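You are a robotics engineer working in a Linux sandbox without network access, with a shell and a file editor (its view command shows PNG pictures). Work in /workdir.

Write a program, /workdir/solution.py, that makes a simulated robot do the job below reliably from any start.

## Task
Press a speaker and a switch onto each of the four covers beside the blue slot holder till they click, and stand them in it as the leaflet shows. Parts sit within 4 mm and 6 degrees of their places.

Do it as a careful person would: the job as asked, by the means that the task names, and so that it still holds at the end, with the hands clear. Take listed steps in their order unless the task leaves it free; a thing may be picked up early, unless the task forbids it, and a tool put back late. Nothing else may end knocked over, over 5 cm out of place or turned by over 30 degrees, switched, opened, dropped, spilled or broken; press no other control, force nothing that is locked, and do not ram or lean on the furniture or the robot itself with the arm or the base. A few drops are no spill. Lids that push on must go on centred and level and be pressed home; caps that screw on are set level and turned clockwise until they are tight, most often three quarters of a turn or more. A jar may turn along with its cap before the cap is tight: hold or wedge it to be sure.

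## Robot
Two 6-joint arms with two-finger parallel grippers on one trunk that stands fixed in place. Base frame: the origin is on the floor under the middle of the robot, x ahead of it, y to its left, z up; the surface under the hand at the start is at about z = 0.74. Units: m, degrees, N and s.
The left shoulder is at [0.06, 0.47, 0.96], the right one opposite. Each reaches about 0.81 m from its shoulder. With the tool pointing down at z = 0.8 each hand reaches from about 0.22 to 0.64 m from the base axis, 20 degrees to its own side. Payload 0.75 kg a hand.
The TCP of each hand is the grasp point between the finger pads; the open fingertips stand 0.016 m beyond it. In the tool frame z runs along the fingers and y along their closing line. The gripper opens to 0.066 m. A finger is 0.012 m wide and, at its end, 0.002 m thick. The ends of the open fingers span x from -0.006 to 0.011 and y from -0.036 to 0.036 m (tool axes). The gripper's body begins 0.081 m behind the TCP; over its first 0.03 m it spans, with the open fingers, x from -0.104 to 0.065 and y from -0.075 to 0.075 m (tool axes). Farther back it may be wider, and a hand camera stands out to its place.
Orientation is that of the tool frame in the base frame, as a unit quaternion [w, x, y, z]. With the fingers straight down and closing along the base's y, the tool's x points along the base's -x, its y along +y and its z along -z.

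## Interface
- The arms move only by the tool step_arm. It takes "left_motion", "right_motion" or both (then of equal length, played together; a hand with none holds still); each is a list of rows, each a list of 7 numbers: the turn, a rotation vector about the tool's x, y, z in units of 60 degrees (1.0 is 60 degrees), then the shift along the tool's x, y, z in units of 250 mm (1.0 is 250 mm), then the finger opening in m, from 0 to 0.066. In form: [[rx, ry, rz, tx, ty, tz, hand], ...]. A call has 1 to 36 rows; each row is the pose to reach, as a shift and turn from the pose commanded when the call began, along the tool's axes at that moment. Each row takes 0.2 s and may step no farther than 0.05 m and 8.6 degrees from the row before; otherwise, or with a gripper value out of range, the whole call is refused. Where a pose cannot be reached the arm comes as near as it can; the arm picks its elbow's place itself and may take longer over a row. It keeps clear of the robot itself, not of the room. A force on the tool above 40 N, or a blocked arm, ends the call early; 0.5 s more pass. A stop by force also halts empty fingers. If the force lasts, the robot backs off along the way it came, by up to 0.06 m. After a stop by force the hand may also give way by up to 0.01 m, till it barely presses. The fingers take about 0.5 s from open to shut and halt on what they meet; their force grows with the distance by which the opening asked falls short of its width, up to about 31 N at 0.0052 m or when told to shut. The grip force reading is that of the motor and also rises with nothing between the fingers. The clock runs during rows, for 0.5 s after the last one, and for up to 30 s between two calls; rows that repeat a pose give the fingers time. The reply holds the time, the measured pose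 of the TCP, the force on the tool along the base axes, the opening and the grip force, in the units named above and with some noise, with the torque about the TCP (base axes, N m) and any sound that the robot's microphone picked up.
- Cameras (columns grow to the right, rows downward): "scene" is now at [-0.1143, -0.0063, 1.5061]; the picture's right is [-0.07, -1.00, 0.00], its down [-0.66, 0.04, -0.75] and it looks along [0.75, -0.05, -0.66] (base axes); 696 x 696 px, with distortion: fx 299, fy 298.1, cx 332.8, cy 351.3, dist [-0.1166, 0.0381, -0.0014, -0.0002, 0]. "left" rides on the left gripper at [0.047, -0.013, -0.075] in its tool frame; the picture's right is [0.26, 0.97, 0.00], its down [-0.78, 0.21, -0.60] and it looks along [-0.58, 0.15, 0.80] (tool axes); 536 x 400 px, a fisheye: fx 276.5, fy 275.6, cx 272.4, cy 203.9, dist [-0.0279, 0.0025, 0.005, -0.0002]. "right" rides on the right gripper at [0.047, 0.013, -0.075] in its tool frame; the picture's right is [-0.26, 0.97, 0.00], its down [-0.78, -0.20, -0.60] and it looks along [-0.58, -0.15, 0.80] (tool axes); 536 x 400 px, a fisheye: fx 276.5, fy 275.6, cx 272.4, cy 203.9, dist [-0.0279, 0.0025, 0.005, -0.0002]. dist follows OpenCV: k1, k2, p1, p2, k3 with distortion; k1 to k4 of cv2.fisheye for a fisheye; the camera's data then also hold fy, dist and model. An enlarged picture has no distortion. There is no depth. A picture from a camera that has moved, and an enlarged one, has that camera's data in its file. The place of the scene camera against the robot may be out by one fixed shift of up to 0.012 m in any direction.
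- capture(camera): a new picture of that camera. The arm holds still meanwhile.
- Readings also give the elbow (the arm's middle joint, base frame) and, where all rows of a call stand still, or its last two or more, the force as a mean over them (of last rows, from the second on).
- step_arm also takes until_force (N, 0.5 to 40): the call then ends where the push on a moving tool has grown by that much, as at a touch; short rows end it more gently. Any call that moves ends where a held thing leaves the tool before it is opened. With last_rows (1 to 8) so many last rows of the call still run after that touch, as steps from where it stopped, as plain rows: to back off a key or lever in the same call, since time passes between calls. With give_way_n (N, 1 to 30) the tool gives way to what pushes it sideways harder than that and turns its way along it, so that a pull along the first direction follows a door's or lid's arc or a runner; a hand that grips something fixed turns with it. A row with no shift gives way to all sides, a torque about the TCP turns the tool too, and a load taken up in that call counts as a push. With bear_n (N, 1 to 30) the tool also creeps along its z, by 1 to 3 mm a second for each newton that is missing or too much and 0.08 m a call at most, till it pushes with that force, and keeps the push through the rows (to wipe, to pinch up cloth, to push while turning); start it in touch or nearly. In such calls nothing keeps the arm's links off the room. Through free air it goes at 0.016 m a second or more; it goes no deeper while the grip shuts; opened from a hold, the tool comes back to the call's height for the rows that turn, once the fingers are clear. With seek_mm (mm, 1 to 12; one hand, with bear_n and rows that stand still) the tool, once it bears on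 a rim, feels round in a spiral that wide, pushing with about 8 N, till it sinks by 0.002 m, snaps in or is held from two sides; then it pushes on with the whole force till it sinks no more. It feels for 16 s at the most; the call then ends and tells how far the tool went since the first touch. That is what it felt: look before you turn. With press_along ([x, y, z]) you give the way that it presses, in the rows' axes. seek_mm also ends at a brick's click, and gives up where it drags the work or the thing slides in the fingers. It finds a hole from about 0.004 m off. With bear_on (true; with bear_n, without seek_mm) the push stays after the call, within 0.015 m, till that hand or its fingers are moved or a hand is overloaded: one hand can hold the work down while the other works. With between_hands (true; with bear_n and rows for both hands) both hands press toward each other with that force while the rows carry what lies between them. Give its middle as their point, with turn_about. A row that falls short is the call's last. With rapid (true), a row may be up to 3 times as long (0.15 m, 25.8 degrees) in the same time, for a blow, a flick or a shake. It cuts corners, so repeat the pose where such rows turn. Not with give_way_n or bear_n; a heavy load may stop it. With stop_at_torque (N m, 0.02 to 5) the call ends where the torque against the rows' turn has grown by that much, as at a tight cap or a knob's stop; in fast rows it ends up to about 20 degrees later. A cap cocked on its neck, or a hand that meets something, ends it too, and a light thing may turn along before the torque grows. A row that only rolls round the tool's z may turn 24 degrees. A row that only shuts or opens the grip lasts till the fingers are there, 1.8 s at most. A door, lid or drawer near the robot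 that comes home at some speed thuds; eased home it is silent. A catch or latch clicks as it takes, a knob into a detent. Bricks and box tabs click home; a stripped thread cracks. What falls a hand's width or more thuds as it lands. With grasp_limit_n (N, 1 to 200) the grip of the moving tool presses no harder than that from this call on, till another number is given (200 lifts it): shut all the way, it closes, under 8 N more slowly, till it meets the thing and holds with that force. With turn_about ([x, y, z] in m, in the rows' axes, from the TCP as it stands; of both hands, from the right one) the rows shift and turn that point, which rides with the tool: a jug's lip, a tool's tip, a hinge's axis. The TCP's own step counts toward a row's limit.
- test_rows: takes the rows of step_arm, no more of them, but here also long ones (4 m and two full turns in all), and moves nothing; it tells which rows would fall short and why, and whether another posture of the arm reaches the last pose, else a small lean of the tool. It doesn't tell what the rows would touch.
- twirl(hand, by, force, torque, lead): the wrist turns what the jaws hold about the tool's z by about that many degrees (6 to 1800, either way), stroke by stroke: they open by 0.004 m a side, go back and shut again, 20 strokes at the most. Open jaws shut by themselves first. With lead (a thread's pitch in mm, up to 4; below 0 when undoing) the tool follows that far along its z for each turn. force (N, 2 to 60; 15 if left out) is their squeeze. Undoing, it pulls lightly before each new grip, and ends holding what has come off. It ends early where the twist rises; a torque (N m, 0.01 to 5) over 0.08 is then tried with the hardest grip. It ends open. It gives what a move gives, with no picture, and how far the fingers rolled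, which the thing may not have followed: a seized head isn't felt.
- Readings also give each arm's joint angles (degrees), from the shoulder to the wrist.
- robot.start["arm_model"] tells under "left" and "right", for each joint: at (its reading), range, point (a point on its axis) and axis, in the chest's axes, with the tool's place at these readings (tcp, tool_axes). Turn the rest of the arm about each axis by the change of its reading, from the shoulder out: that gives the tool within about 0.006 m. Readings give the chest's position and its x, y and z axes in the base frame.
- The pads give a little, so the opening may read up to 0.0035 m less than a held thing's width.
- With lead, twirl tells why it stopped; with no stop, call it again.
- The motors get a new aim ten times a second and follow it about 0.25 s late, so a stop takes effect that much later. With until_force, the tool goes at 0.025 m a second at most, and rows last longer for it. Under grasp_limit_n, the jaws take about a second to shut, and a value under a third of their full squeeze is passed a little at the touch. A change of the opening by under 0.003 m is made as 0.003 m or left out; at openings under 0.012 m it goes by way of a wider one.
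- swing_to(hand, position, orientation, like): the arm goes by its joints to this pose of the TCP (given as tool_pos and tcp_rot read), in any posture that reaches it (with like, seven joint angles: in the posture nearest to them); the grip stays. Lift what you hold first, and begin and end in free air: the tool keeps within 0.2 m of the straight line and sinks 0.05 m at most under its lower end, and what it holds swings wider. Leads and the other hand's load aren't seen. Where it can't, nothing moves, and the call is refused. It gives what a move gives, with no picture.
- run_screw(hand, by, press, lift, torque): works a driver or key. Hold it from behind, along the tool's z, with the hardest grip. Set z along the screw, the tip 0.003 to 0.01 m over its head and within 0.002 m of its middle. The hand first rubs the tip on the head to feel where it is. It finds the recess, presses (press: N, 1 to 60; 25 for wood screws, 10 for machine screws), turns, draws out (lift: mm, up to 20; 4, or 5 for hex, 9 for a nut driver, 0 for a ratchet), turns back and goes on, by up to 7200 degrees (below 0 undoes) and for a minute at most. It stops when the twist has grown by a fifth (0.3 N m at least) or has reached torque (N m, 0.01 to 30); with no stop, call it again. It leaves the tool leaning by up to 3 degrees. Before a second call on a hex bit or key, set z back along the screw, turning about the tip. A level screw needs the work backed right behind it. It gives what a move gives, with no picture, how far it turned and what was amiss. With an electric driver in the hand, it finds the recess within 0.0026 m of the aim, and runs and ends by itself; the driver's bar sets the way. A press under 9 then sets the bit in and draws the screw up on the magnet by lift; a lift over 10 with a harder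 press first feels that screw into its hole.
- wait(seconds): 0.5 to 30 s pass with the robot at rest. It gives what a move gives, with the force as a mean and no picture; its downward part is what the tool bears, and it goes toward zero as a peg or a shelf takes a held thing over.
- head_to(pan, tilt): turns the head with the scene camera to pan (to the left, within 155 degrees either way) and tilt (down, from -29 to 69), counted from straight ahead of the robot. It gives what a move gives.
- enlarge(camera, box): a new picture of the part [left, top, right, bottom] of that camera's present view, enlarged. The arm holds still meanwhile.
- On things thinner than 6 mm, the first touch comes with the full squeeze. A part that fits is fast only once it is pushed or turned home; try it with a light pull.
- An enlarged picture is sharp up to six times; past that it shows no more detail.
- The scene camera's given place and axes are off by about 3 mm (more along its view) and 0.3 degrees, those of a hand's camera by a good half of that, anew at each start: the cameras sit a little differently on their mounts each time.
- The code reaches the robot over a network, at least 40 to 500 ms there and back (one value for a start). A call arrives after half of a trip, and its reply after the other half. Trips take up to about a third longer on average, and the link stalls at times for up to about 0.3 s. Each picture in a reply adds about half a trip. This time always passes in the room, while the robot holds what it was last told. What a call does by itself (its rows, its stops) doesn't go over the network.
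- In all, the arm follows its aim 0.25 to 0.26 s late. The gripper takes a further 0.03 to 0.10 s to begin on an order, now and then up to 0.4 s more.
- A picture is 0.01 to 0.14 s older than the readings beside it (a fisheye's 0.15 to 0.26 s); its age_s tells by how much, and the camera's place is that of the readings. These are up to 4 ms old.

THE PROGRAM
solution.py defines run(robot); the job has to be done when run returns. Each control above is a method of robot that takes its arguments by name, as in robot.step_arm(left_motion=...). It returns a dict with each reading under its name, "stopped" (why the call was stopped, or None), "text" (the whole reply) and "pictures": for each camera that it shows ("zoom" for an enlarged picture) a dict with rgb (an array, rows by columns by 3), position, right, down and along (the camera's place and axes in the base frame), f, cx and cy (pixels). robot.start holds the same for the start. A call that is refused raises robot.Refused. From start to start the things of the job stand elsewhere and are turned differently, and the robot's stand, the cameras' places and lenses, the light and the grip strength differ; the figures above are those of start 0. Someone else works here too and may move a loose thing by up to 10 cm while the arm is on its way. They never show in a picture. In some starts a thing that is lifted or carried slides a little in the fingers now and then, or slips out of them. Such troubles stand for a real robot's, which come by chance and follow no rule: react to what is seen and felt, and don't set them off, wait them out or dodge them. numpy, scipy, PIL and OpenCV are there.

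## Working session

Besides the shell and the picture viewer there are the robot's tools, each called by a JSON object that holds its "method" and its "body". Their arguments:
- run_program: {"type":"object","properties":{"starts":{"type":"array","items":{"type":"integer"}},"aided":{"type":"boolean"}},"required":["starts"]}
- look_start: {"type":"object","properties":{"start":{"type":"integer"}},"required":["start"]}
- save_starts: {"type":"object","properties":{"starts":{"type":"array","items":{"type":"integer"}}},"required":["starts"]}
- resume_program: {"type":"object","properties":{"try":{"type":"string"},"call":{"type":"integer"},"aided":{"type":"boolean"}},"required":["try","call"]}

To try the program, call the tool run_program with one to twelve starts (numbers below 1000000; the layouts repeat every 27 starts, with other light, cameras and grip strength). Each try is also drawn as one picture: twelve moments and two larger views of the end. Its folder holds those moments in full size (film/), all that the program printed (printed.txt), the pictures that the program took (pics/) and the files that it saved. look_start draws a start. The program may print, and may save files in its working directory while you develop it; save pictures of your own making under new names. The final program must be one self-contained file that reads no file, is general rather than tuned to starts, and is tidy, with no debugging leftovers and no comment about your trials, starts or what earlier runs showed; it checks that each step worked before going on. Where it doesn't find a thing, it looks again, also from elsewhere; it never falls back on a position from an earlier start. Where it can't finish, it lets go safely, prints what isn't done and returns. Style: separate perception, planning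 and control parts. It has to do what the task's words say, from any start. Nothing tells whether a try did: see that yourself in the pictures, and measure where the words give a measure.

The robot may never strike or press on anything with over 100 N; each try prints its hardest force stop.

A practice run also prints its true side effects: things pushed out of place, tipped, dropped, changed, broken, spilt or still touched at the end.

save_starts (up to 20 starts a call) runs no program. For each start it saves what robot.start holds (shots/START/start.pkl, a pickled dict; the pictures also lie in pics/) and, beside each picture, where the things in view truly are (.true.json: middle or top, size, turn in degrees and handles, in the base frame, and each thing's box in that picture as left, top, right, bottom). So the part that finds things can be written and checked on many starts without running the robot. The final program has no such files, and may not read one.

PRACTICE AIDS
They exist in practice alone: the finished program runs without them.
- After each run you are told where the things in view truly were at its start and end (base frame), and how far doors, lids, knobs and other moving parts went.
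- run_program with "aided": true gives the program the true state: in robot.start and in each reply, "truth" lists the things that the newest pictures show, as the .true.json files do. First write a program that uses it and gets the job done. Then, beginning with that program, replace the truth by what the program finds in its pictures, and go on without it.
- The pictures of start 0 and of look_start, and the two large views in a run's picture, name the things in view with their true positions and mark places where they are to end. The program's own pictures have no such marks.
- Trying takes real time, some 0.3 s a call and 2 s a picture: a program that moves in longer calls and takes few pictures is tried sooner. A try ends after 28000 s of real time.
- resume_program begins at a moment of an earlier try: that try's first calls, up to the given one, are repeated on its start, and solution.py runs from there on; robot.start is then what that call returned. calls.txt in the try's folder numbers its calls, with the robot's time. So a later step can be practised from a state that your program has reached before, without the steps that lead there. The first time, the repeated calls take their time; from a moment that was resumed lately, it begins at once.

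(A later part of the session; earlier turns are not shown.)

```bash
cd /workdir && cat src/d_finding.py src/d_scene.py
```

```text
# ======================================================================================
# Perception, part 3: finding the things in a picture.
# ======================================================================================

def slack(across, turning, height=0.01, tilt=0.01):
    """How far a thing that lies on the table may be from its guessed pose."""
    return (across, across, height, tilt, tilt, turning)


def levelled(T, eye, z=TABLE):
    """The pose T slid along the line of sight to the height z and laid flat."""
    p = eye + (T[:3, 3] - eye) * (z - eye[2]) / (T[2, 3] - eye[2])
    return flat(p[0], p[1], yaw_of(T), z)


def tint(rgb, a, b):
    return (rgb[..., a] - rgb[..., b]) / (rgb[..., a] + rgb[..., b] + 10)


def off_mat(rgb):
    """1 where a colour is not green or blue, falling to 0 on the mats and the holder."""
    return np.clip((0.22 - tint(rgb, 1, 0)) / 0.12, 0, 1)


def warmth(rgb):
    """How much a colour is that of copper."""
    return np.minimum(tint(rgb, 0, 2) / 1.5, tint(rgb, 0, 1))


def patch(view, T, radius):
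    """The colours within a square about the origin of the pose T."""
    across = np.linspace(-radius, radius, 9)
    return view.rectified(T, across, across).reshape(-1, 3)


class TopView:
    """Pictures laid flat on a level plane; later ones lie over earlier ones."""

    def __init__(self, views, centre, half, z, grain):
        self.grain = grain
        xs, ys = (np.arange(c - h, c + h, grain) for c, h in zip(centre, np.broadcast_to(half, 2)))
        self.points = np.stack(np.broadcast_arrays(xs[None, :], ys[:, None], z), -1)
        self.rgb, self.seen = np.zeros(self.points.shape, np.float32), np.zeros(self.points.shape[:2], bool)
        for view in views:
            seen = view.shows(self.points.reshape(-1, 3)).reshape(self.seen.shape)
            self.rgb[seen] = view.rectified(shift(z=z), xs, ys)[seen]
            self.seen |= seen

    def rectangles(self, inside, outside, half, count):
        """The best places for a rectangle filled with the `inside` map and bordered by the `outside` map."""
        inside, outside = (np.where(self.seen, m, 0.5).astype(np.float32) for m in (inside, outside))
        across = self.grain * np.arange(-(n := int((np.hypot(*half) + 12) / self.grain)), n + 1)
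        grid = np.stack(np.meshgrid(across, across), -1)
        yaws, scores = np.arange(0, 180, 4), []
        for yaw in yaws:
            beyond = (np.abs(grid @ turn(z=yaw)[:2, :2]) - half).max(-1)
            masks = (beyond < 0, (beyond < 0) & (beyond > -10), (beyond > 0) & (beyond < 10))
            scores.append(sum(cv2.filter2D(m, -1, np.float32(mask / mask.sum()), borderType=cv2.BORDER_CONSTANT)
                              for m, mask in zip((inside, inside, outside), masks)) / 3)
        best, which, found = np.max(scores, 0), np.argmax(scores, 0), []
        for _ in range(count):
            at = np.unravel_index(best.argmax(), best.shape)
            found.append((float(best[at]), flat(*self.points[at][:2], yaws[which[at]])))
            best[np.linalg.norm(self.points - self.points[at], axis=-1) < 1.6 * min(half)] = 0
        return found


def reaches(view, point, widest):
    """Shrinking widths of edge searches in pixels, the first one `widest` mm at that point."""
    first = max(3.0, widest * view.f[0] / np.linalg.norm(point - view.eye))
    return np.geomspace(first, 2.0, 3 + int(np.log2(first)))


def spun(T, angles, axis=UP, centre=(0, 0, 0)):
    """The pose T turned by each of the angles about an axis through a centre, both in its own frame."""
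    return [T @ shift(*centre) @ pose(rot(a * np.asarray(axis))) @ inv(shift(*centre)) for a in angles]


def locate(view, model, guesses, room, reach, grain, channel=colour):
    """Fits a model that may lie `reach` mm from one of the guesses; `grain` is in mm."""
    edges = EdgeMap(view, grain * view.f[0] / np.linalg.norm(guesses[0][:3, 3] - view.eye), channel)
    _, T, guess = max(((*edges.slide(model, guess, reach), guess) for guess in guesses), key=lambda found: found[0])
    sight = inv(guess)[:3, :3] @ (T[:3, 3] - view.eye)
    along = np.square(room[:3])
    back = apply(inv(guess), T[:3, 3]) @ (sight / along) / (sight @ (sight / along))
    T = shift(*back * (view.eye - T[:3, 3])) @ T
    return Fit([view], model, T, room, reaches(view, T[:3, 3], 3 * grain))


def battery_end_shows(view, T):
    """How plainly the battery terminals and the switch's slot lie where this pose has them."""
    spots = [brightness(patch(view, T @ shift(*p), 3.5)) for p in COVER_TERMINALS]
    return (np.mean([np.log((s.max() + 5) / (np.median(s) + 5)) for s in spots])
            + np.max(1 - off_mat(patch(view, T @ shift(*COVER_SLOT, 1), 3))) / 2)


def find_covers(view, centre, half, count, tilt=0.3):
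    top = TopView([view], centre, half, TABLE + PLATE, 3.0)
    bare = off_mat(top.rgb)
    value = brightness(top.rgb)[..., 0]
    mat = np.median(value[top.seen & (bare < 0.5)]) if (top.seen & (bare < 0.5)).any() else 100
    found = []
    for score, T in top.rectangles(bare * np.clip(2.6 - 1.5 * value / mat, 0, 1), 1 - bare, COVER_HALF, count):
        if score > 0.68:
            fits = [Fit([view], lying_cover, T @ turn(z=a), slack(8, 4, 8, tilt), reaches(view, T[:3, 3], 9))
                    for a in (0, 180)]
            fit = max(fits, key=lambda f: battery_end_shows(view, f.T))
            if fit.share > 0.5 and fit.hits > 40:
                found.append(fit)
    return found


def find_holder(view):
    """Finds the blue holder by its white label."""
    blue = np.uint8((tint(view.rgb, 2, 1) > 0.15) & (tint(view.rgb, 2, 0) > 0.25))
    count, labels, stats, middles = cv2.connectedComponentsWithStats(blue)
    if count < 2:
        return None
    biggest = 1 + stats[1:, cv2.CC_STAT_AREA].argmax()
    hull = cv2.fillConvexPoly(np.zeros_like(blue), cv2.convexHull(cv2.findNonZero(np.uint8(labels == biggest))), 1)
    white = np.uint8(hull & (view.rgb[..., 0] > 0.8 * np.median(view.rgb[labels == biggest][:, 2])))
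    count, labels, stats, _ = cv2.connectedComponentsWithStats(white)
    if count < 2:
        return None
    label = view.on_level(np.argwhere(labels == 1 + stats[1:, cv2.CC_STAT_AREA].argmax())[:, ::-1], TABLE + HOLDER_TOP)
    along = np.linalg.svd(label - label.mean(0), full_matrices=False)[2][0]
    T = flat(*label.mean(0)[:2], np.degrees(np.arctan2(along[1], along[0])))
    if apply(inv(T), view.on_level(middles[biggest], TABLE + 20))[1] < 0:
        T = T @ turn(z=180)
    return fit_holder(view, T @ shift(y=-HOLDER_LABEL[1]), slack(5, 4, 8, 0.3), 8)


def fit_holder(view, guess, room, reach):
    rough = locate(view, holder_outline, spun(guess, (-3, 0, 3)), room, reach, 1.5, blueness)
    fit = Fit([view], HOLDER, rough.T, room, (2, 2))
    return fit if rough.share > 0.5 and fit.share > 0.45 else None


def fit_cover(view, guess, room, reach):
    fit = locate(view, lying_cover, spun(guess, range(-9, 10, 3)), room, reach, 1.5, greenness)
    return fit if fit.share > (0.55 if alike(fit.T, guess, (4, 2)) else 0.68) and fit.hits > 40 else None


def find_boards(view, centre, half):
    top = TopView([view], centre, half, TABLE + BOARD_TOP, 2.0)
    bare, value = off_mat(top.rgb), brightness(top.rgb)[..., 0]
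    white = bare * np.clip(4 * value / np.percentile(value[top.seen], 97) - 1.8, 0, 1)
    fits = [Fit([view], BOARD, T @ turn(z=a), slack(4, 3), reaches(view, T[:3, 3], 4))
            for score, T in top.rectangles(white, 1 - bare, BOARD_HALF, 2) if score > 0.65 for a in (0, 180)]
    return [fit for fit in sorted(fits, key=lambda f: f.hits)[-1:] if fit.share > 0.3]


def turned_to_tab(view, T):
    """The pose T of a speaker, turned to where the picture shows its copper tab."""
    angles = np.arange(0, 360, 4)
    ring = np.array([[apply(T @ turn(z=a), SPEAKER_TAB + (x, y, 0)) for x in (-3.5, -2, 2, 3.5) for y in (-0.6, 0.6)]
                     for a in angles])
    redness = tint(view.colours(view.pixels(ring)), 0, 1).mean(1)
    return T @ turn(z=angles[gaussian_filter1d(redness, 2, mode="wrap").argmax()])


def fit_speaker(view, guess, room, reach):
    T = turned_to_tab(view, locate(view, speaker, [guess], room, reach, 0.4).T)
    fit = Fit([view], speaker, T, room, reaches(view, T[:3, 3], 1.2))
    return fit if fit.share > 0.3 else None


def fit_switch(view, T, room, reach, axes, turned):
    """A switch that may have slid from the pose T, and turned by so many degrees about these axes of its own."""
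    def refined(guess):
        return Fit([view], switch, guess, room, reaches(view, T[:3, 3], 0.8))

    edges, best = EdgeMap(view, 0.4 * view.f[0] / np.linalg.norm(T[:3, 3] - view.eye)), refined(T)
    deeper = [shift(*by * unit(T[:3, 3] - view.eye)) for by in (0, -3, 3)]
    for angles in (range(-turned, turned + 1, 4), range(-turned // 3, turned // 3 + 1, 2), (-2, 0, 2)):
        if best.share > 0.7:
            break
        guesses = [edges.slide(switch, D @ guess, reach) for D in deeper
                   for axis in axes for guess in spun(best.T, angles, axis, SWITCH_MIDDLE)]
        guesses.sort(key=lambda guess: -guess[0] * len(switch(apply(inv(guess[1]), view.eye))[0][0]) ** 0.5)
        rival = max((refined(guess) for _, guess in guesses[:8]), key=lambda fit: fit.hits)
        best = rival if rival.hits > 1.04 * best.hits else best
    return best if best.share > 0.42 and best.hits > 55 else None


def fit_raised_cover(view, T, kinds, axis, centre):
    """A cover with these parts that may have slid across its y from the pose T, and turned about an axis."""
    model = functools.partial(raised_cover, kinds=kinds)
    poses = np.array([turned @ shift(x, 0, z) for turned in spun(T, np.arange(-21, 22, 1.5), axis, centre)
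                      for x in np.arange(-12, 13, 1.5) for z in np.arange(-6, 7, 1.5)])
    edges = EdgeMap(view, 1.5 * view.f[0] / np.linalg.norm(T[:3, 3] - view.eye), strongest_colour)
    guesses = unlike(poses[np.argsort(-edges.agreement(model, T, poses))[:200]], 4, (3.5, 3.5))
    fit = max((Fit([view], model, guess, (3, 1.5, 2, 1.5, 3, 1.5), (8, 5, 3, 2, 2)) for guess in [T] + guesses),
              key=lambda fit: fit.hits)
    return fit if fit.share > 0.45 and fit.hits > 30 else None


def fit_seated_parts(view, T):
    """The pose of a cover near the pose T, as its speaker and switch show it from afar."""
    fit = locate(view, seated_parts, [T], (3, 3, 1, 0.5, 0.5, 1), 12, 0.8)
    return fit if fit.share > 0.3 else None


def crossing(eyes, points):
    """The point nearest to the lines of sight from the eyes through the points."""
    across = [np.eye(3) - np.outer(d, d) for d in unit(np.array(points) - eyes)]
    return np.linalg.solve(sum(across), sum(m @ eye for m, eye in zip(across, eyes)))


def knob_shows(views, T):
    """How plainly the black knob lies where this pose of a switch has it, and not at its slot's other end."""
    evidence = 0.0
    for view in views:
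        ends = []
        for side in (1, -1):
            points = SWITCH_KNOB * (1, side, 1) + 0.9 * (2 * Shape.CORNERS - 1)
            seen = ~np.any([s.hides(apply(inv(T), view.eye), points) for s in SWITCH.solids[:3]], 0)
            rgb = view.colours(view.pixels(apply(T, points)))
            pallor = np.log(rgb.max(1) + 10) + 4 * np.abs(tint(rgb, 1, 0))
            ends.append((pallor @ seen / max(seen.sum(), 1), seen.mean()))
        evidence += (ends[1][0] - ends[0][0]) * min(ends[0][1], ends[1][1])
    return evidence


class SwitchFinder:
    def __init__(self):
        self.templates = Templates(switch, SWITCH_MIDDLE, 16, 0.6)

    def find(self, views, point, reach):
        """The switch within `reach` mm of the point, however it lies, from two views."""
        eyes = np.array([view.eye for view in views])
        maps = [EdgeMap(view, 0.5 * view.f[0] / np.linalg.norm(point - view.eye)) for view in views]
        guesses = []
        for view in views:
            for T in self.templates.search(view, point, reach, 30):
                (a, A), (b, B) = (edges.slide(switch, T, 1 if edges.view is view else 5) for edges in maps)
                middle = crossing(eyes, [apply(A, SWITCH_MIDDLE), apply(B, SWITCH_MIDDLE)])
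                guesses.append((a + b, shift(*middle - apply(T, SWITCH_MIDDLE)) @ T))
        guesses.sort(key=lambda guess: -guess[0])
        best = self.best(views, [T for _, T in guesses[:6]])
        best = self.best(views, spun(best.T, (-20, -10, 0, 10, 20), (0, 1, 0), SWITCH_MIDDLE))
        return self.refine(views, max((best.T, best.T @ turn(z=180)), key=lambda T: knob_shows(views, T)))

    def best(self, views, guesses):
        return max((self.refine(views, T) for T in guesses), key=lambda fit: fit.share * fit.hits ** 0.5)

    @staticmethod
    def refine(views, guess):
        per_mm = views[0].f[0] / np.linalg.norm(guess[:3, 3] - views[0].eye)
        widths = np.r_[1.3, 1.0, 0.7, 0.5, 0.35, 0.3] * per_mm
        return Fit(views, switch, guess, (2, 2, 2, 12, 12, 12), widths, 0.3 * per_mm)


# ======================================================================================
# Perception, part 4: the table as a whole.
# ======================================================================================

class Thing:
    def __init__(self, kind, T):
        self.kind, self.T, self.bears = kind, T, set()

    @property
    def at(self):
        return self.T[:3, 3]

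    def hulls(self):
        return [apply(self.T, hull) for hull in HULLS[self.kind]]


class Relief:
    """The height over the table of what lies on it, on a grid of 1 mm."""

    def __init__(self, origin, heights, beyond=100.0):
        self.origin, self.heights, self.beyond = origin, heights, beyond

    def cells(self, points):
        return np.int32(np.round(points[..., :2] - self.origin))

    def add(self, things):
        for hull in sorted((hull for thing in things for hull in thing.hulls()), key=lambda hull: hull[:, 2].max()):
            low, high = np.maximum(self.cells(hull.min(0)), 0), np.maximum(self.cells(hull.max(0)) + 1, 0)
            part = self.heights[low[1]:high[1], low[0]:high[0]]
            if part.size:
                mask = cv2.fillConvexPoly(np.zeros(part.shape, np.uint8), cv2.convexHull(self.cells(hull) - low), 1)
                np.maximum(part, mask * np.float32(hull[:, 2].max() - TABLE), out=part)
        return self

    def at(self, points):
        x, y = np.moveaxis(self.cells(points), -1, 0)
        rows, columns = self.heights.shape
        heights = self.heights[np.clip(y, 0, rows - 1), np.clip(x, 0, columns - 1)]
        return np.where((y < 0) | (y >= rows), np.maximum(heights, self.beyond), heights)

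    def clearance(self, points):
        return (points[..., 2] - TABLE - self.at(points)).min(-1)

    def widened(self, by):
        return Relief(self.origin, cv2.dilate(self.heights, disc(by)))

    def landing(self, eye, point, height):
        """Where the line of sight through the point comes down to `height` over what lies there."""
        line = eye + (point - eye) * ((np.arange(TABLE + 30, TABLE, -0.5) - eye[2]) / (point[2] - eye[2]))[:, None]
        return line[np.argmax(line[:, 2] <= TABLE + self.at(line) + height)]


def disc(radius):
    return cv2.getStructuringElement(cv2.MORPH_ELLIPSE, (2 * radius + 1, 2 * radius + 1))


def magnet_spots(whiteness):
    """How much whiter each spot of a top view is than all of a speaker's rim around it."""
    rim = [np.roll(whiteness, np.int32(np.round(p[1::-1])), (0, 1)) for p in circle((1.5, 0, 0), 9.3, 16)[0]]
    return cv2.GaussianBlur(whiteness, (0, 0), 3) - np.max(rim, 0)


class Scene:
    """The things on the table, from a wide picture of the covers and a closer one of the parts board."""
    CLUTTER = 25.0

    def __init__(self, wide, close, holder, standing):
        self.eye = close.eye
        self.fixed = [Thing("holder", holder)] + [Thing("cover", holder @ T) for T in STANDS[:standing]]
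        centre = apply(holder, (220, -60, 0))
        self.covers = [Thing("cover", levelled(fit.T, wide.eye)) for fit in find_covers(wide, centre, 340, 7)]
        self.boards = [Thing("board", fit.T) for fit in find_boards(close, apply(holder, (0, -180, 0)), 220)]
        top = self.from_above([wide, close])
        self.origin = top.points[0, 0, :2]
        self.green = np.uint8(top.seen & (off_mat(cv2.GaussianBlur(top.rgb, (0, 0), 1)) < 0.5))
        behind_edge = np.maximum.accumulate(cv2.morphologyEx(self.green, cv2.MORPH_OPEN, disc(2)), 1)
        self.table = cv2.morphologyEx(behind_edge, cv2.MORPH_CLOSE, disc(6)) > 0
        self.speakers, self.switches = self.find_parts(close, top)
        self.clutter = self.find_clutter(top)

    def from_above(self, views):
        return TopView(views, self.fixed[0].at[:2] + (-70, -150), (310, 450), TABLE + 8, 1.0)

    def add_view(self, view, point):
        """Adds the things that a picture from elsewhere shows round a point."""
        def add(known, found, apart):
            known += [new for new in found if all(np.linalg.norm(new.at - old.at) > apart for old in known)]

        add(self.covers, [Thing("cover", levelled(fit.T, view.eye)) for fit in find_covers(view, point, 200, 4)], 60)
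        top = self.from_above([view])
        for known, found in zip((self.speakers, self.switches), self.find_parts(view, top)):
            add(known, found, 15)
        self.clutter = self.find_clutter(top)

    @property
    def things(self):
        return self.fixed + self.covers + self.boards + self.speakers + self.switches

    def parts(self, kind):
        return self.speakers if kind == "speaker" else self.switches

    def claim(self, kinds):
        """Counts parts of these kinds that lie on a cover's seats as its own; gives the covers with the first."""
        for kind, cover in itertools.product(kinds, self.covers):
            for part in list(self.parts(kind)):
                if np.linalg.norm(apply(inv(cover.T @ SEATS[kind]), part.at)[:2]) < 14:
                    self.parts(kind).remove(part)
                    cover.bears.add(kind)
        return [cover for cover in self.covers if cover.bears.issuperset(kinds[:1])]

    def relief(self, *without):
        return Relief(self.origin, self.clutter.copy()).add([t for t in self.things if t not in without])

    def free_room(self, *without, overhang=0, level=0.0):
        """How far each place is from the nearest edge or thing higher than `level`, laid out like a relief."""
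        free = (self.relief(*without).heights <= level) & (self.table | np.roll(self.table, -overhang, 1))
        distances = cv2.distanceTransform(np.pad(np.uint8(free)[1:-1, 1:-1], 1), cv2.DIST_L2, 5)
        return Relief(self.origin, distances, 0.0)

    def bare(self, things):
        return Relief(self.origin, np.zeros(self.table.shape, np.float32)).add(things)

    def settle(self, part, views):
        """Sets the board right by close views of a part, and raises the part out of what it lies on."""
        for board in self.boards:
            fit = Fit(views, BOARD, board.T, slack(2, 1, 1.5), reaches(views[0], part.at, 4), 3.0)
            if fit.hits > 12 and fit.share > 0.3:
                board.T = flat(*fit.T[:2, 3], yaw_of(fit.T))
        ground = Relief(self.origin, cv2.erode(self.bare(self.covers + self.boards).heights, disc(3)))
        part.T = shift(z=np.clip(-ground.clearance(np.vstack(part.hulls())), 0, 4)) @ part.T

    def white(self, view):
        """The colour of white in a picture."""
        spots = [board.T @ shift(x, -10, BOARD_TOP) for board in self.boards for x in (-66, -36, 0, 36, 66)]
        whites = [np.percentile(patch(view, T, 8), 70, axis=0) for T in spots if view.shows(T[None, :3, 3])[0]]
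        return np.median(whites, 0) if whites else np.percentile(view.rgb, 98, axis=(0, 1))

    def find_parts(self, view, top):
        """Speakers show as a bright magnet in a dark green ring, and switches by their copper."""
        ground, eye = self.bare(self.covers + self.boards), view.eye
        rgb = cv2.GaussianBlur(top.rgb, (0, 0), 1) * np.float32(200 / self.white(view))
        magnets = magnet_spots(rgb.min(-1) / 200)
        peaks = (magnets == cv2.dilate(magnets, disc(10))) & (magnets > 0.2) & self.table
        spots = [ground.landing(eye, p, SPEAKER_HEIGHT) for p in top.points[peaks] if self.in_the_open(p, eye)]
        speakers = [Thing("speaker", turned_to_tab(view, shift(*p - SPEAKER_HEIGHT * UP))) for p in spots]
        copper = np.uint8((warmth(rgb + 25) > 0.02) & self.table & ~(cv2.dilate(np.uint8(peaks), disc(15)) > 0))
        count, labels, stats, _ = cv2.connectedComponentsWithStats(cv2.morphologyEx(copper, cv2.MORPH_CLOSE, disc(2)))
        glints = [top.points[labels == k].mean(0) for k in range(1, count)
                  if stats[k, cv2.CC_STAT_AREA] >= 40 and stats[k, 2:4].max() <= 45]
        filled = Relief(self.origin, cv2.morphologyEx(ground.heights, cv2.MORPH_CLOSE, disc(3)))
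        glints = [filled.landing(eye, p, 5.0) for p in glints if self.in_the_open(p, eye)]
        return speakers, [Thing("glint", shift(*p)) for p in glints]

    def in_the_open(self, point, eye):
        """Whether a point of the top view lies short of the leaflets and isn't hidden by the holder's load."""
        holder = self.fixed[0].T
        standing = [Solid.box((-70, -75, -5), (70, 80, 25)).placed(thing.T) for thing in self.fixed[1:]]
        x, y, _ = apply(inv(holder), point)
        return -240 < x < 420 and y < (190 if x > 80 else -92) and not any(s.hides(eye, point) for s in standing)

    def find_clutter(self, top):
        """Heights assumed for all that is neither mat nor a known thing, the leaflets behind included."""
        known = np.zeros_like(self.green)
        for hull in (hull for thing in self.things for hull in thing.hulls()):
            seen_at = self.eye + (hull - self.eye) * (TABLE + 8 - self.eye[2]) / (hull[:, 2:] - self.eye[2])
            cv2.fillConvexPoly(known, cv2.convexHull(np.int32(np.vstack([hull, seen_at])[:, :2] - self.origin)), 1)
        unknown = np.uint8(self.table & (self.green == 0) & (cv2.dilate(known, disc(6)) == 0))
        heights = self.CLUTTER * np.float32(cv2.morphologyEx(unknown, cv2.MORPH_OPEN, disc(5)))
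        heights[apply(inv(self.fixed[0].T), top.points)[..., 1] > 228] = 300
        return heights
```

```bash
cd /workdir && cat src/c_models.py; cat dev/harness.py; cat dev/x21.py dev/x37.py
```

```text
# ======================================================================================
# Perception, part 2: the shapes of the things.
# ======================================================================================

class Shape:
    """A body made of blocks (low corner, high corner and, if turned, a pose).

    Called with an eye's place it serves as a model: it gives the edges seen from there.
    """
    CORNERS = np.array(list(itertools.product((0, 1), repeat=3)))
    EDGES = [(a, a + b) for a in range(8) for b in (1, 2, 4) if not a & b]

    def __init__(self, blocks, spacing, least=3.0):
        self.solids, self.corners, edges, self.least = [], [], [], least
        for low, high, *T in blocks:
            T = T[0] if T else np.eye(4)
            corners = apply(T, np.where(self.CORNERS, high, low))
            self.solids.append(Solid.box(low, high).placed(T))
            self.corners.append(corners)
            edges += [segment(corners[a], corners[b], spacing) for a, b in self.EDGES
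                      if np.linalg.norm(corners[a] - corners[b]) > 1.2 * spacing]
        self.points, self.tangents = join(edges)

    def hides(self, eye, points):
        return np.any([solid.grown(-0.03).hides(eye, points) for solid in self.solids], 0)

    def __call__(self, eye):
        seen = ~self.hides(eye, self.points)
        return [(self.points[seen], self.tangents[seen], colour, 0, self.least)]

    def outline(self, eye, margin):
        """The edges with nothing of the body within `margin` on their outer side, running anticlockwise."""
        points, tangents = self(eye)[0][:2]
        outward = margin * unit(np.cross(points - eye, tangents))
        free = [~self.hides(eye, eye + 9 * (points + s * outward - eye))
                & ~self.hides(eye, eye + 9 * (points + 0.15 * s * outward - eye)) for s in (1, -1)]
        one_side = free[0] != free[1]
        return points[one_side], (tangents * np.where(free[0], 1, -1)[:, None])[one_side]


def rounded_outline(half, radius, spacing):
    parts = []
    for k, corner in enumerate([(1, 1), (-1, 1), (-1, -1), (1, -1)]):
        centre, out = np.r_[(half - radius) * corner, 0], turn(z=90 * k)[:3, 1]
        following = np.r_[(half - radius) * (-corner[1], corner[0]), 0]
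        parts += [circle(centre, radius, 2, 90 * k, 90 * k + 90),
                  segment(centre + radius * out, following + radius * out, spacing)]
    return join(parts)


def window(centre, half, spacing, z=0.0):
    corners = [np.r_[centre + np.array(half) * c, z] for c in [(1, 1), (1, -1), (-1, -1), (-1, 1)]]
    return join([segment(0.85 * a + 0.15 * b, 0.15 * a + 0.85 * b, spacing)
                 for a, b in zip(corners, corners[1:] + corners[:1])])


# Fingers, in the tool's frame: wedges that meet at their tips.
TIP = np.array([3.35, 0.0, 15.65])
TIP_WIDTH, TIP_THICKNESS = 9.9, 1.55


def finger_solids(opening):
    solids = []
    for s in (1, -1):
        normals = np.array([[0, 0, 1], [0, 0, -1], [1, 0, 0.19], [-1, 0, 0.35], [0, -s, -0.1], [0, s, 0.46]])
        inner = TIP + (0, s * opening / 2, 0)
        solids.append(Solid(normals, normals @ inner + (0, 97, TIP_WIDTH / 2, TIP_WIDTH / 2, 0, TIP_THICKNESS)))
    return solids


@functools.cache
def hand_points(opening):
    """Points on the fingers, the gripper's body and the camera."""
    points = [TIP + (x, s * y, -back) for back in (0, 2, 4, 7, 10, 14, 18, 23, 30, 40, 50, 65, 80)
              for x in np.linspace(-TIP_WIDTH / 2 - 0.35 * back, TIP_WIDTH / 2 + 0.19 * back, 5)
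              for y in (opening / 2 + 0.1 * back, opening / 2 + TIP_THICKNESS + 0.46 * back) for s in (1, -1)]
    points += itertools.product(np.linspace(-104, 65, 9), np.linspace(-75, 75, 8), (-81, -111))
    points += itertools.product((-104, -60, -20, 20, 65), (-40, 0, 40), (-140, -170))
    points += itertools.product((30, 65), (-30, 0, 30), (-60,))
    return np.array(points)


def fingers(opening):
    near, far = (TIP + (s * TIP_WIDTH / 2, opening / 2 - 0.1, 0) for s in (1, -1))
    outer = near + (0, TIP_THICKNESS, 0)
    points, tangents = join([segment(outer + np.array([0.19, 0.46, -1]) * 30, outer, 1.0),
                             segment(0.9 * near + 0.1 * far, 0.1 * near + 0.9 * far, 0.7),
                             segment(far, far + np.array([-0.35, 0.1, -1]) * 40, 1.5)])
    edges = join([(points * (1, s, 1), tangents * (s, 1, s)) for s in (1, -1)])
    return lambda eye: [(*edges, brightness, 1, 5.0)]


# Cover: origin under the middle of the plate, y toward the battery end, z toward the parts.
COVER_HALF = np.array([62.5, 75.0])
PLATE = 1.8
COVER_FOOT = np.array([0.0, -COVER_HALF[1], 0.0])
COVER_BLOCKS = [Solid.box((-58, 29, 0), (53, 48, 18.5)), Solid.box((-58, 48, 0), (54, 69.5, 18.5))]
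COVER_SLOT = np.array([45.1, -7.9])
COVER_POSTS = [(-36.5, 2), (7.5, 2), (-38.5, -40.5), (5.5, -40.5)]
SEATS = {"speaker": shift(36.1, 56, 16.3), "switch": shift(*COVER_SLOT, 5.0)}
COVER_TERMINALS = np.array([(50, 38.3, 18), (-4, 57, 18), (-56, 38, 18), (-56, 57, 18)])
COVER_OUTLINE = join([rounded_outline(COVER_HALF, 9.0, 3.0),
                      window(COVER_SLOT, (2.1, 5.4), 2.0), window((-36.1, 20.9), (4.3, 3.4), 2.0)])


def lying_cover(eye):
    points, tangents = COVER_OUTLINE[0] + (0, 0, PLATE), COVER_OUTLINE[1]
    seen = ~np.any([block.hides(eye, points) for block in COVER_BLOCKS], 0)
    return [(points[seen], tangents[seen], greenness, 1, 3.0)]


# Speaker: origin under its middle, z toward the magnet, the copper tab toward -y.
SPEAKER_RADIUS, SPEAKER_RIM, SPEAKER_HEIGHT = 11.45, 2.9, 5.8
SPEAKER_TAB = np.array([0.0, -9.1, 3.7])
SPEAKER_SOLIDS = [Solid.disc((0, 0), SPEAKER_RADIUS, 0, SPEAKER_RIM), Solid.disc((0, 0), 7.0, 0, SPEAKER_HEIGHT)]


def speaker(eye):
    foot, rim, magnet = (circle((0, 0, z), radius, 60) for z, radius in
                         ((0, SPEAKER_RADIUS), (SPEAKER_RIM, SPEAKER_RADIUS), (SPEAKER_HEIGHT, 6.8)))
    points, tangents = join([foot, rim, magnet, window(SPEAKER_TAB[:2], (4.7, 1.4), 0.5, SPEAKER_TAB[2])])
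    seen = ~np.any([solid.grown(-0.3).hides(eye, points) for solid in SPEAKER_SOLIDS], 0)
    return [(points[seen], tangents[seen], colour, 0, 3.0)]


# Switch: origin in the middle of the flange's knob side, z toward the pins, the knob toward -y.
SWITCH_HALF = np.array([3.45, 13.7])
SWITCH_BLOCKS = [((-3.25, -13.7, 0), (3.25, 13.7, 0.6)), ((-3.45, -8.6, 0.2), (3.45, 8.6, 5.95)),
                 ((-3.3, -8.45, 5.95), (3.3, 8.45, 6.75)), ((-1.8, -4.5, -4.25), (1.8, -0.75, 0))]
SWITCH_PIN_TIPS = np.array([(x, y, 10.3) for x in (-1.45, 1.45) for y in (-6.1, -2.03, 2.03, 6.1)])
SWITCH = Shape(SWITCH_BLOCKS + [(tip - (0.2, 0.4, 3.55), tip + (0.2, 0.4, 0)) for tip in SWITCH_PIN_TIPS], 0.7)
SWITCH_BODY = Shape(SWITCH_BLOCKS, 0.7)
SWITCH_KNOB = np.array([0.0, -2.7, -2.8])
SWITCH_MIDDLE = np.array([0.0, 0.0, 3.0])
SWITCH_HOLES = [join([circle((0, y, z), 1.1, 10) for y in (-11.1, 11.1)]) for z in (-0.01, 0.61)]
SWITCH_FACE = join([SWITCH_HOLES[0], window((0, 0), (2.0, 5.2), 0.7, -0.01)])
SWITCH_BACK = join([SWITCH_HOLES[1]] + [window(tip[:2], (0.2, 0.4), 0.7, 10.31) for tip in SWITCH_PIN_TIPS]
                   + [window((x, y), (0.52, 0.8), 0.5, 7.0) for x in (-2.97, 2.97) for y in (-6.85, 0, 6.85)])


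def switch(eye):
    """Seen from steeply above, the pins' sides don't show against the copper between them."""
    rise = unit(eye)[2]
    points, tangents = SWITCH_BACK if rise > 0 else SWITCH_FACE
    seen = ~SWITCH.hides(eye, points) & (abs(rise) > 0.25) & ((points[:, 2] < 1) | (rise > 0.6))
    body = (SWITCH_BODY if rise > 0.8 else SWITCH)(eye)[0][:2]
    return [(*distinct(*join([body, (points[seen], tangents[seen])]), eye, 0.7), colour, 0, 2.0)]


def seated_parts(eye, kinds=tuple(SEATS), every=2):
    """The edges of the parts on a cover, in its frame."""
    return [(apply(SEATS[kind], points[::every]), tangents[::every], *how) for kind in kinds
            for points, tangents, *how in {"speaker": speaker, "switch": switch}[kind](eye - SEATS[kind][:3, 3])]


def raised_cover(eye, kinds=tuple(SEATS)):
    """A cover off the table, before any background."""
    return [(*lying_cover(eye)[0][:2], strongest_colour, 1, 2.5)] + seated_parts(eye, kinds, 4)


# Holder: origin on the table under its middle, the label toward -y. A slot's origin is the middle of its floor.
HOLDER_HALF, HOLDER_TOP = np.array([71.9, 89.5]), 2.9
HOLDER_LABEL = np.array([0.0, -86.0, HOLDER_TOP])
SLOTS = [shift(0, -71.65 + 45 * k, HOLDER_TOP) @ turn(x=-11.8) for k in range(4)]
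STANDS = [slot @ shift(0, 1.5, COVER_HALF[1] + 3.5) @ turn(x=90) for slot in SLOTS[::-1]]
SETTLING = shift(*COVER_FOOT + (0, 0, 1.5)) @ turn(x=-3.2) @ shift(*-COVER_FOOT)
HOLDER = Shape([((*-HOLDER_HALF, 0), (*HOLDER_HALF, HOLDER_TOP)),
                (HOLDER_LABEL - (20, 3.5, 0.01), HOLDER_LABEL + (20, 3.5, 0.01))]
               + [((-67.9, 2, 0), (67.9, 6.95, 36.1), slot) for slot in SLOTS]
               + [((-67.9, -7.2, -2), (67.9, -6.2, 23.9), slot) for slot in SLOTS], 5.0)


def holder_outline(eye):
    return [(*HOLDER.outline(eye, 3.0), blueness, -1, 3.0)]


# Parts board: origin on the table under its middle, the speakers' pedestals toward +y.
BOARD_HALF, BOARD_TOP = np.array([72.0, 43.0]), 6.0
BOARD_COLUMNS = (-54, -18, 18, 54)
PEDESTALS = [shift(x, 22, 13) for x in BOARD_COLUMNS]
BOARD = Shape([((*-BOARD_HALF, 0), (*BOARD_HALF, BOARD_TOP))]
              + [((x - 4, y - 4, BOARD_TOP), (x + 4, y + 4, 14)) for x in BOARD_COLUMNS for y in (-30.5, -9.5)], 2.0)


def block(low, high):
    return np.where(Shape.CORNERS, high, low).astype(float)


FOOTPRINT = np.vstack([rounded_outline(COVER_HALF, 9.0, 7.0)[0],
                       [(x, y, 0) for x in np.linspace(-52, 52, 11) for y in np.linspace(-65, 65, 14)]])

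# The room that each kind of thing takes, as the corners of convex bodies; a glint is a switch seen from afar.
HULLS = {
    "cover": [np.vstack([FOOTPRINT, FOOTPRINT + (0, 0, PLATE)]),
              block((-60, 29.5, 0), (54, 65, 18.5)), circle((36.1, 56, 22), 14, 12)[0],
              block((41.5, -21.6, 0), (48.6, 5.8, 15.3))] + [circle((x, y, 10), 3.5, 8)[0] for x, y in COVER_POSTS],
    "speaker": [np.vstack([circle((0, 0, z), SPEAKER_RADIUS, 12)[0] for z in (0, SPEAKER_RIM)]),
                circle((0, 0, SPEAKER_HEIGHT), 7.0, 12)[0]],
    "switch": [block(*corners) for corners in SWITCH_BLOCKS] + [block((-1.7, -6.5, 6.75), (1.7, 6.5, 10.3))],
    "glint": [circle((0, 0, 4), 14, 12)[0]],
    "holder": HOLDER.corners,
    "board": BOARD.corners + [circle(T[:3, 3], 9, 12)[0] for T in PEDESTALS],
}


import pickle,os,json,time,traceback,sys
np.set_printoptions(precision=2,suppress=True,linewidth=250)
def startno(): return int(os.getcwd().split('start')[-1])
LOG=[]; _out=open('log.txt','a'); CALLS=[0]; NOW=[0]; VIEWS={}; VERB=True
_print=print
def say(*a):
    _print('[%d %.0fs]'%(CALLS[0],NOW[0]),*[('%.2f'%x if isinstance(x,float) else x) for x in a],file=_out,flush=True)
class Abort(BaseException): pass
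T0=[None]; LIMIT=dict(time=1300,troubles=5,set_downs=5); COUNT=dict(troubles=0,set_downs=0)
def count(k):
    COUNT[k]+=1
    if COUNT[k]>LIMIT[k]: raise Abort(k)
class Spy:
    def __init__(s,robot): s._r=robot; s.start=robot.start; s.Refused=robot.Refused
    def __getattr__(s,n):
        f=getattr(s._r,n)
        def g(**k):
            try: r=f(**k)
            except s.Refused as e: CALLS[0]+=1; say('REFUSED',n,e); raise
            CALLS[0]+=1; NOW[0]=r.get('time',NOW[0]); s.last=r
            if T0[0] is None: T0[0]=NOW[0]
            if NOW[0]-T0[0]>LIMIT['time']: raise Abort('time')
            if r.get('stopped'): say('STOP',r['stopped'][:160])
            if 'short' in r['text']: say('SHORT',[(k,v) for k,v in r.items() if 'short' in k or 'short' in str(v) and k!='text'])
            if 'heard' in r['text']: say('SOUND',r.get('heard'))
            if n=='enlarge':
                d=dict(r['pictures']['zoom']); cv2.imwrite('v%d.png'%CALLS[0],d.pop('rgb')[:,:,::-1]); VIEWS[CALLS[0]]=dict(data=d)
            return r
        return g
_follow=Arm.follow
def _f(s,path):
    _follow(s,path)
    if len(path): d=s.tool; g=s.place(path[-1]); say('  go',s.side,g[:3,3].round(),'err',(apply(d,TIP)-apply(g,TIP)).round(1),rotvec(d@inv(g)).round(1),'q',s.q.round())
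Arm.follow=_f
def near(robot,p,n=1):
    t=robot.last.get('truth')
    if t:
        t=t['things'] if isinstance(t,dict) else t
        for x in sorted([x for x in t if 'centre' in x],key=lambda x:np.linalg.norm(np.array(x['centre'])*1000-p))[:n]: say('     TRUE',x['name'],np.array(x['centre'])*1000,x.get('yaw'),x.get('tilt'),x.get('foot_top_z'))
_look=Arm.look
def _l(s,p,span):
    v=_look(s,p,span); v.call=CALLS[0]; VIEWS[CALLS[0]].update(T=v.T.copy(),tool=s.tool,o=s.opening,h=s.side,p=np.array(p),q=s.q.copy(),fits=[]); near(s.robot,p); return v
Arm.look=_l
_hlook=Head.look
def _hl(s,p,span):
    v=_hlook(s,p,span); v.call=CALLS[0]; VIEWS[CALLS[0]].update(T=v.T.copy(),h='scene',p=np.array(p),fits=[]); span<200 and near(s.robot,p,3); return v
Head.look=_hl
_locate=locate
def locate(view,model,guesses,*a,**k):
    f=_locate(view,model,guesses,*a,**k); g=guesses[len(guesses)//2]
    say('   fit',view.call,model.__name__,float(f.share),f.hits,'off',unstep(inv(g)@f.T).round(1)); VIEWS[view.call]['fits'].append((model.__name__,f.T,g)); return f
_frc=fit_raised_cover
def fit_raised_cover(view,T,*a):
    f=_frc(view,T,*a)
    if f: say('   fit',view.call,'raised',float(f.share),f.hits,'off',unstep(inv(T)@f.T).round(1)); VIEWS[view.call]['fits'].append(('raised_cover',f.T,T))
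    else: say('   fit',view.call,'raised NONE'); VIEWS[view.call]['fits'].append(('raised_cover',T,T))
    return f
_fsw=fit_switch
def fit_switch(view,T,*a):
    f=_fsw(view,T,*a)
    if f: say('   fit',view.call,'switch',float(f.share),f.hits,'off',unstep(inv(T)@f.T).round(1),'tilt %.0f'%angle_between(f.T[:3,2],UP)); VIEWS[view.call]['fits'].append(('switch',f.T,T))
    else: say('   fit',view.call,'switch NONE'); VIEWS[view.call]['fits'].append(('switch',T,T))
    return f
_settle=Scene.settle
def _se(s,part,views):
    B=[b.T for b in s.boards]; z=part.at[2]; _settle(s,part,views); say('   settle %.1f'%(part.at[2]-z),*[unstep(inv(T)@b.T).round(1) for T,b in zip(B,s.boards)])
Scene.settle=_se
def print(*a):
    say('PRINT',*a)
    if 'Trying' in a[0]: count('troubles')
_sd=Job.set_down
def _sd2(s,*a): count('set_downs'); return _sd(s,*a)
Job.set_down=_sd2
_find=SwitchFinder.find
def _fi(s,views,p,r):
    f=_find(s,views,p,r); say('   find',views[0].call,views[1].call,float(f.share),f.hits,apply(f.T,SWITCH_MIDDLE)-p,'z',f.T[:3,2],'y',f.T[:3,1],'knob',float(knob_shows(views,f.T)))
    for v in views: VIEWS[v.call]['fits'].append(('switch',f.T,f.T))
    return f
SwitchFinder.find=_fi
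def brief(x):
    if isinstance(x,np.ndarray): return '<%s %d>'%(x[:3,3].round(1),yaw_of(x)) if x.shape==(4,4) else str(x.round(1))
    if isinstance(x,Arm): return x.side
    if isinstance(x,Thing): return x.kind+brief(x.T)
    if isinstance(x,Grasp): return 'G(w%g o%g t%d c%.1f)'%(x.width,x.opening,tilt(x.T),x.cost)
    if isinstance(x,(list,tuple)): return '('+' '.join(map(brief,x))+')'
    if isinstance(x,np.bool_): return str(x)
    if isinstance(x,float): return '%.2f'%x
    return str(x) if isinstance(x,(str,int,bool,type(None))) else type(x).__name__
def traced(f,name,args=True):
    def g(*a,**k):
        if args: say(name,*map(brief,a[1:]))
        t=time.process_time(); r=f(*a,**k)
        if r is not None or not args: say(name,'->',brief(r),'cpu %.1f'%(time.process_time()-t))
        return r
    return g
for _n_ in 'take lay take_cover drag_cover stand_cover lower_into measure_standing slide_standing find_knob examine come_to set_down hand_over fit_part recover'.split():
    if hasattr(Job,_n_): setattr(Job,_n_,traced(getattr(Job,_n_),_n_.upper()))
for _n_ in 'plan_next_cover plan_picking'.split(): globals()[_n_]=traced(globals()[_n_],_n_,False)
_grip=Arm.grip
def _g(s,*a): p=s.tool[:3,3]; _grip(s,*a); say('  grip',s.side,a,'->',float(s.opening),'sag',(s.tool[:3,3]-p).round(1))
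Arm.grip=_g
_press=Arm.press_home
def _p(s,*a):
    T=s.load; r=_press(s,*a); say('  press',s.side,r,unstep(inv(T)@s.load).round(1)); return r
Arm.press_home=_p
_pr=Arm.press
def _p2(s,*a):
    T=s.load; send=s.send
    def sd(*a,**k): send(*a,**k); say('    pushed',unstep(inv(T)@s.load).round(1),'F',s.force,s.snapped)
    s.send=sd
    try: r=_pr(s,*a)
    finally: del s.send
    say('  PUSH',s.side,r); return r
Arm.press=_p2
_set=Arm.settle
def _st(s,T): _set(s,T); say('    settle',s.side,(apply(s.tool,TIP)-apply(T,TIP)).round(1),'F',s.force)
Arm.settle=_st
_app=Arm.approach
def _ap(s,T,a,b,point=TIP,way=None,**k):
    c=CALLS[0]; _app(s,T,a,b,point,way,**k); e=apply(s.tool,point)-apply(T,point); say('   approach',s.side,a,b,'calls',CALLS[0]-c,'err',e.round(1),'own',(inv(s.load)[:3,:3]@e).round(1) if s.held else '')
Arm.approach=_ap
_survey=Job.survey
def _su(s):
    _survey(s); c=s.scene; say('SURVEY',s.standing,s.fitted,brief(c.covers),brief(c.boards),'speakers',*[p.at.round() for p in c.speakers],'switches',*[p.at.round() for p in c.switches])
Job.survey=_su
def keeping(n):
    f=getattr(Job,n)
    def g(s,*a):
        keep(s,'k%d'%CALLS[0],(n,a)); return f(s,*a)
    setattr(Job,n,g)
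for _n_ in 'advance fit_part stand_cover'.split(): keeping(_n_)
def register():
    import types; m=types.ModuleType(__name__); m.__dict__.update(globals()); sys.modules[__name__]=m
def keep(job,name,what=None):
    register(); t=time.process_time()
    st={k:v for k,v in job.__dict__.items() if k not in('arms','left','right','calibration','head','finder','dbg')}
    pickle.dump((CALLS[0],st,[{k:v for k,v in a.__dict__.items() if k not in('robot','lens','chain')} for a in job.arms],{k:v for k,v in job.head.__dict__.items() if k!='robot'},START[0],what),open(name+'.pkl','wb')); say('kept',name,what and what[0]); dump()
def restore(robot,f):
    register()
    n,st,arms,head,start,what=pickle.load(open('/workdir/runs/'+f+'.pkl','rb')); robot.start=START[0]=start; job=Job.__new__(Job); job.__dict__.update(st); CALLS[0]=n
    job.left,job.right=job.arms=[Arm(robot,s) for s in SIDES]; job.head=Head.__new__(Head); job.head.__dict__.update(head,robot=robot); job.finder=SwitchFinder()
    for a,d in zip(job.arms,arms): a.__dict__.update(d)
    return job,what
START=[None]
def dump(): pickle.dump(VIEWS,open('log.pkl','wb'))
_run=globals().get('run')
def run(robot):
    robot=Spy(robot); START[0]=robot.start
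    try: experiment(robot)
    except Abort as e: say('PRINT ABORT',str(e))
    except Exception: say(traceback.format_exc()); _print(traceback.format_exc()[-120:])
    finally: dump(); say('END cpu',time.process_time())
def truth(name): return [t for t in json.load(open('/workdir/shots/%d/pics/000_scene.true.json'%(startno()%27)))['things'] if name in t['name']]
def experiment(robot): _run(robot)
def experiment(robot):
    job,what=restore(robot,'044_start7/k61'); arm=job.left; CALLS[0]=67
    arm.pause(); arm.look(apply(arm.tool,TIP),150); say(arm.q,arm.force)
```

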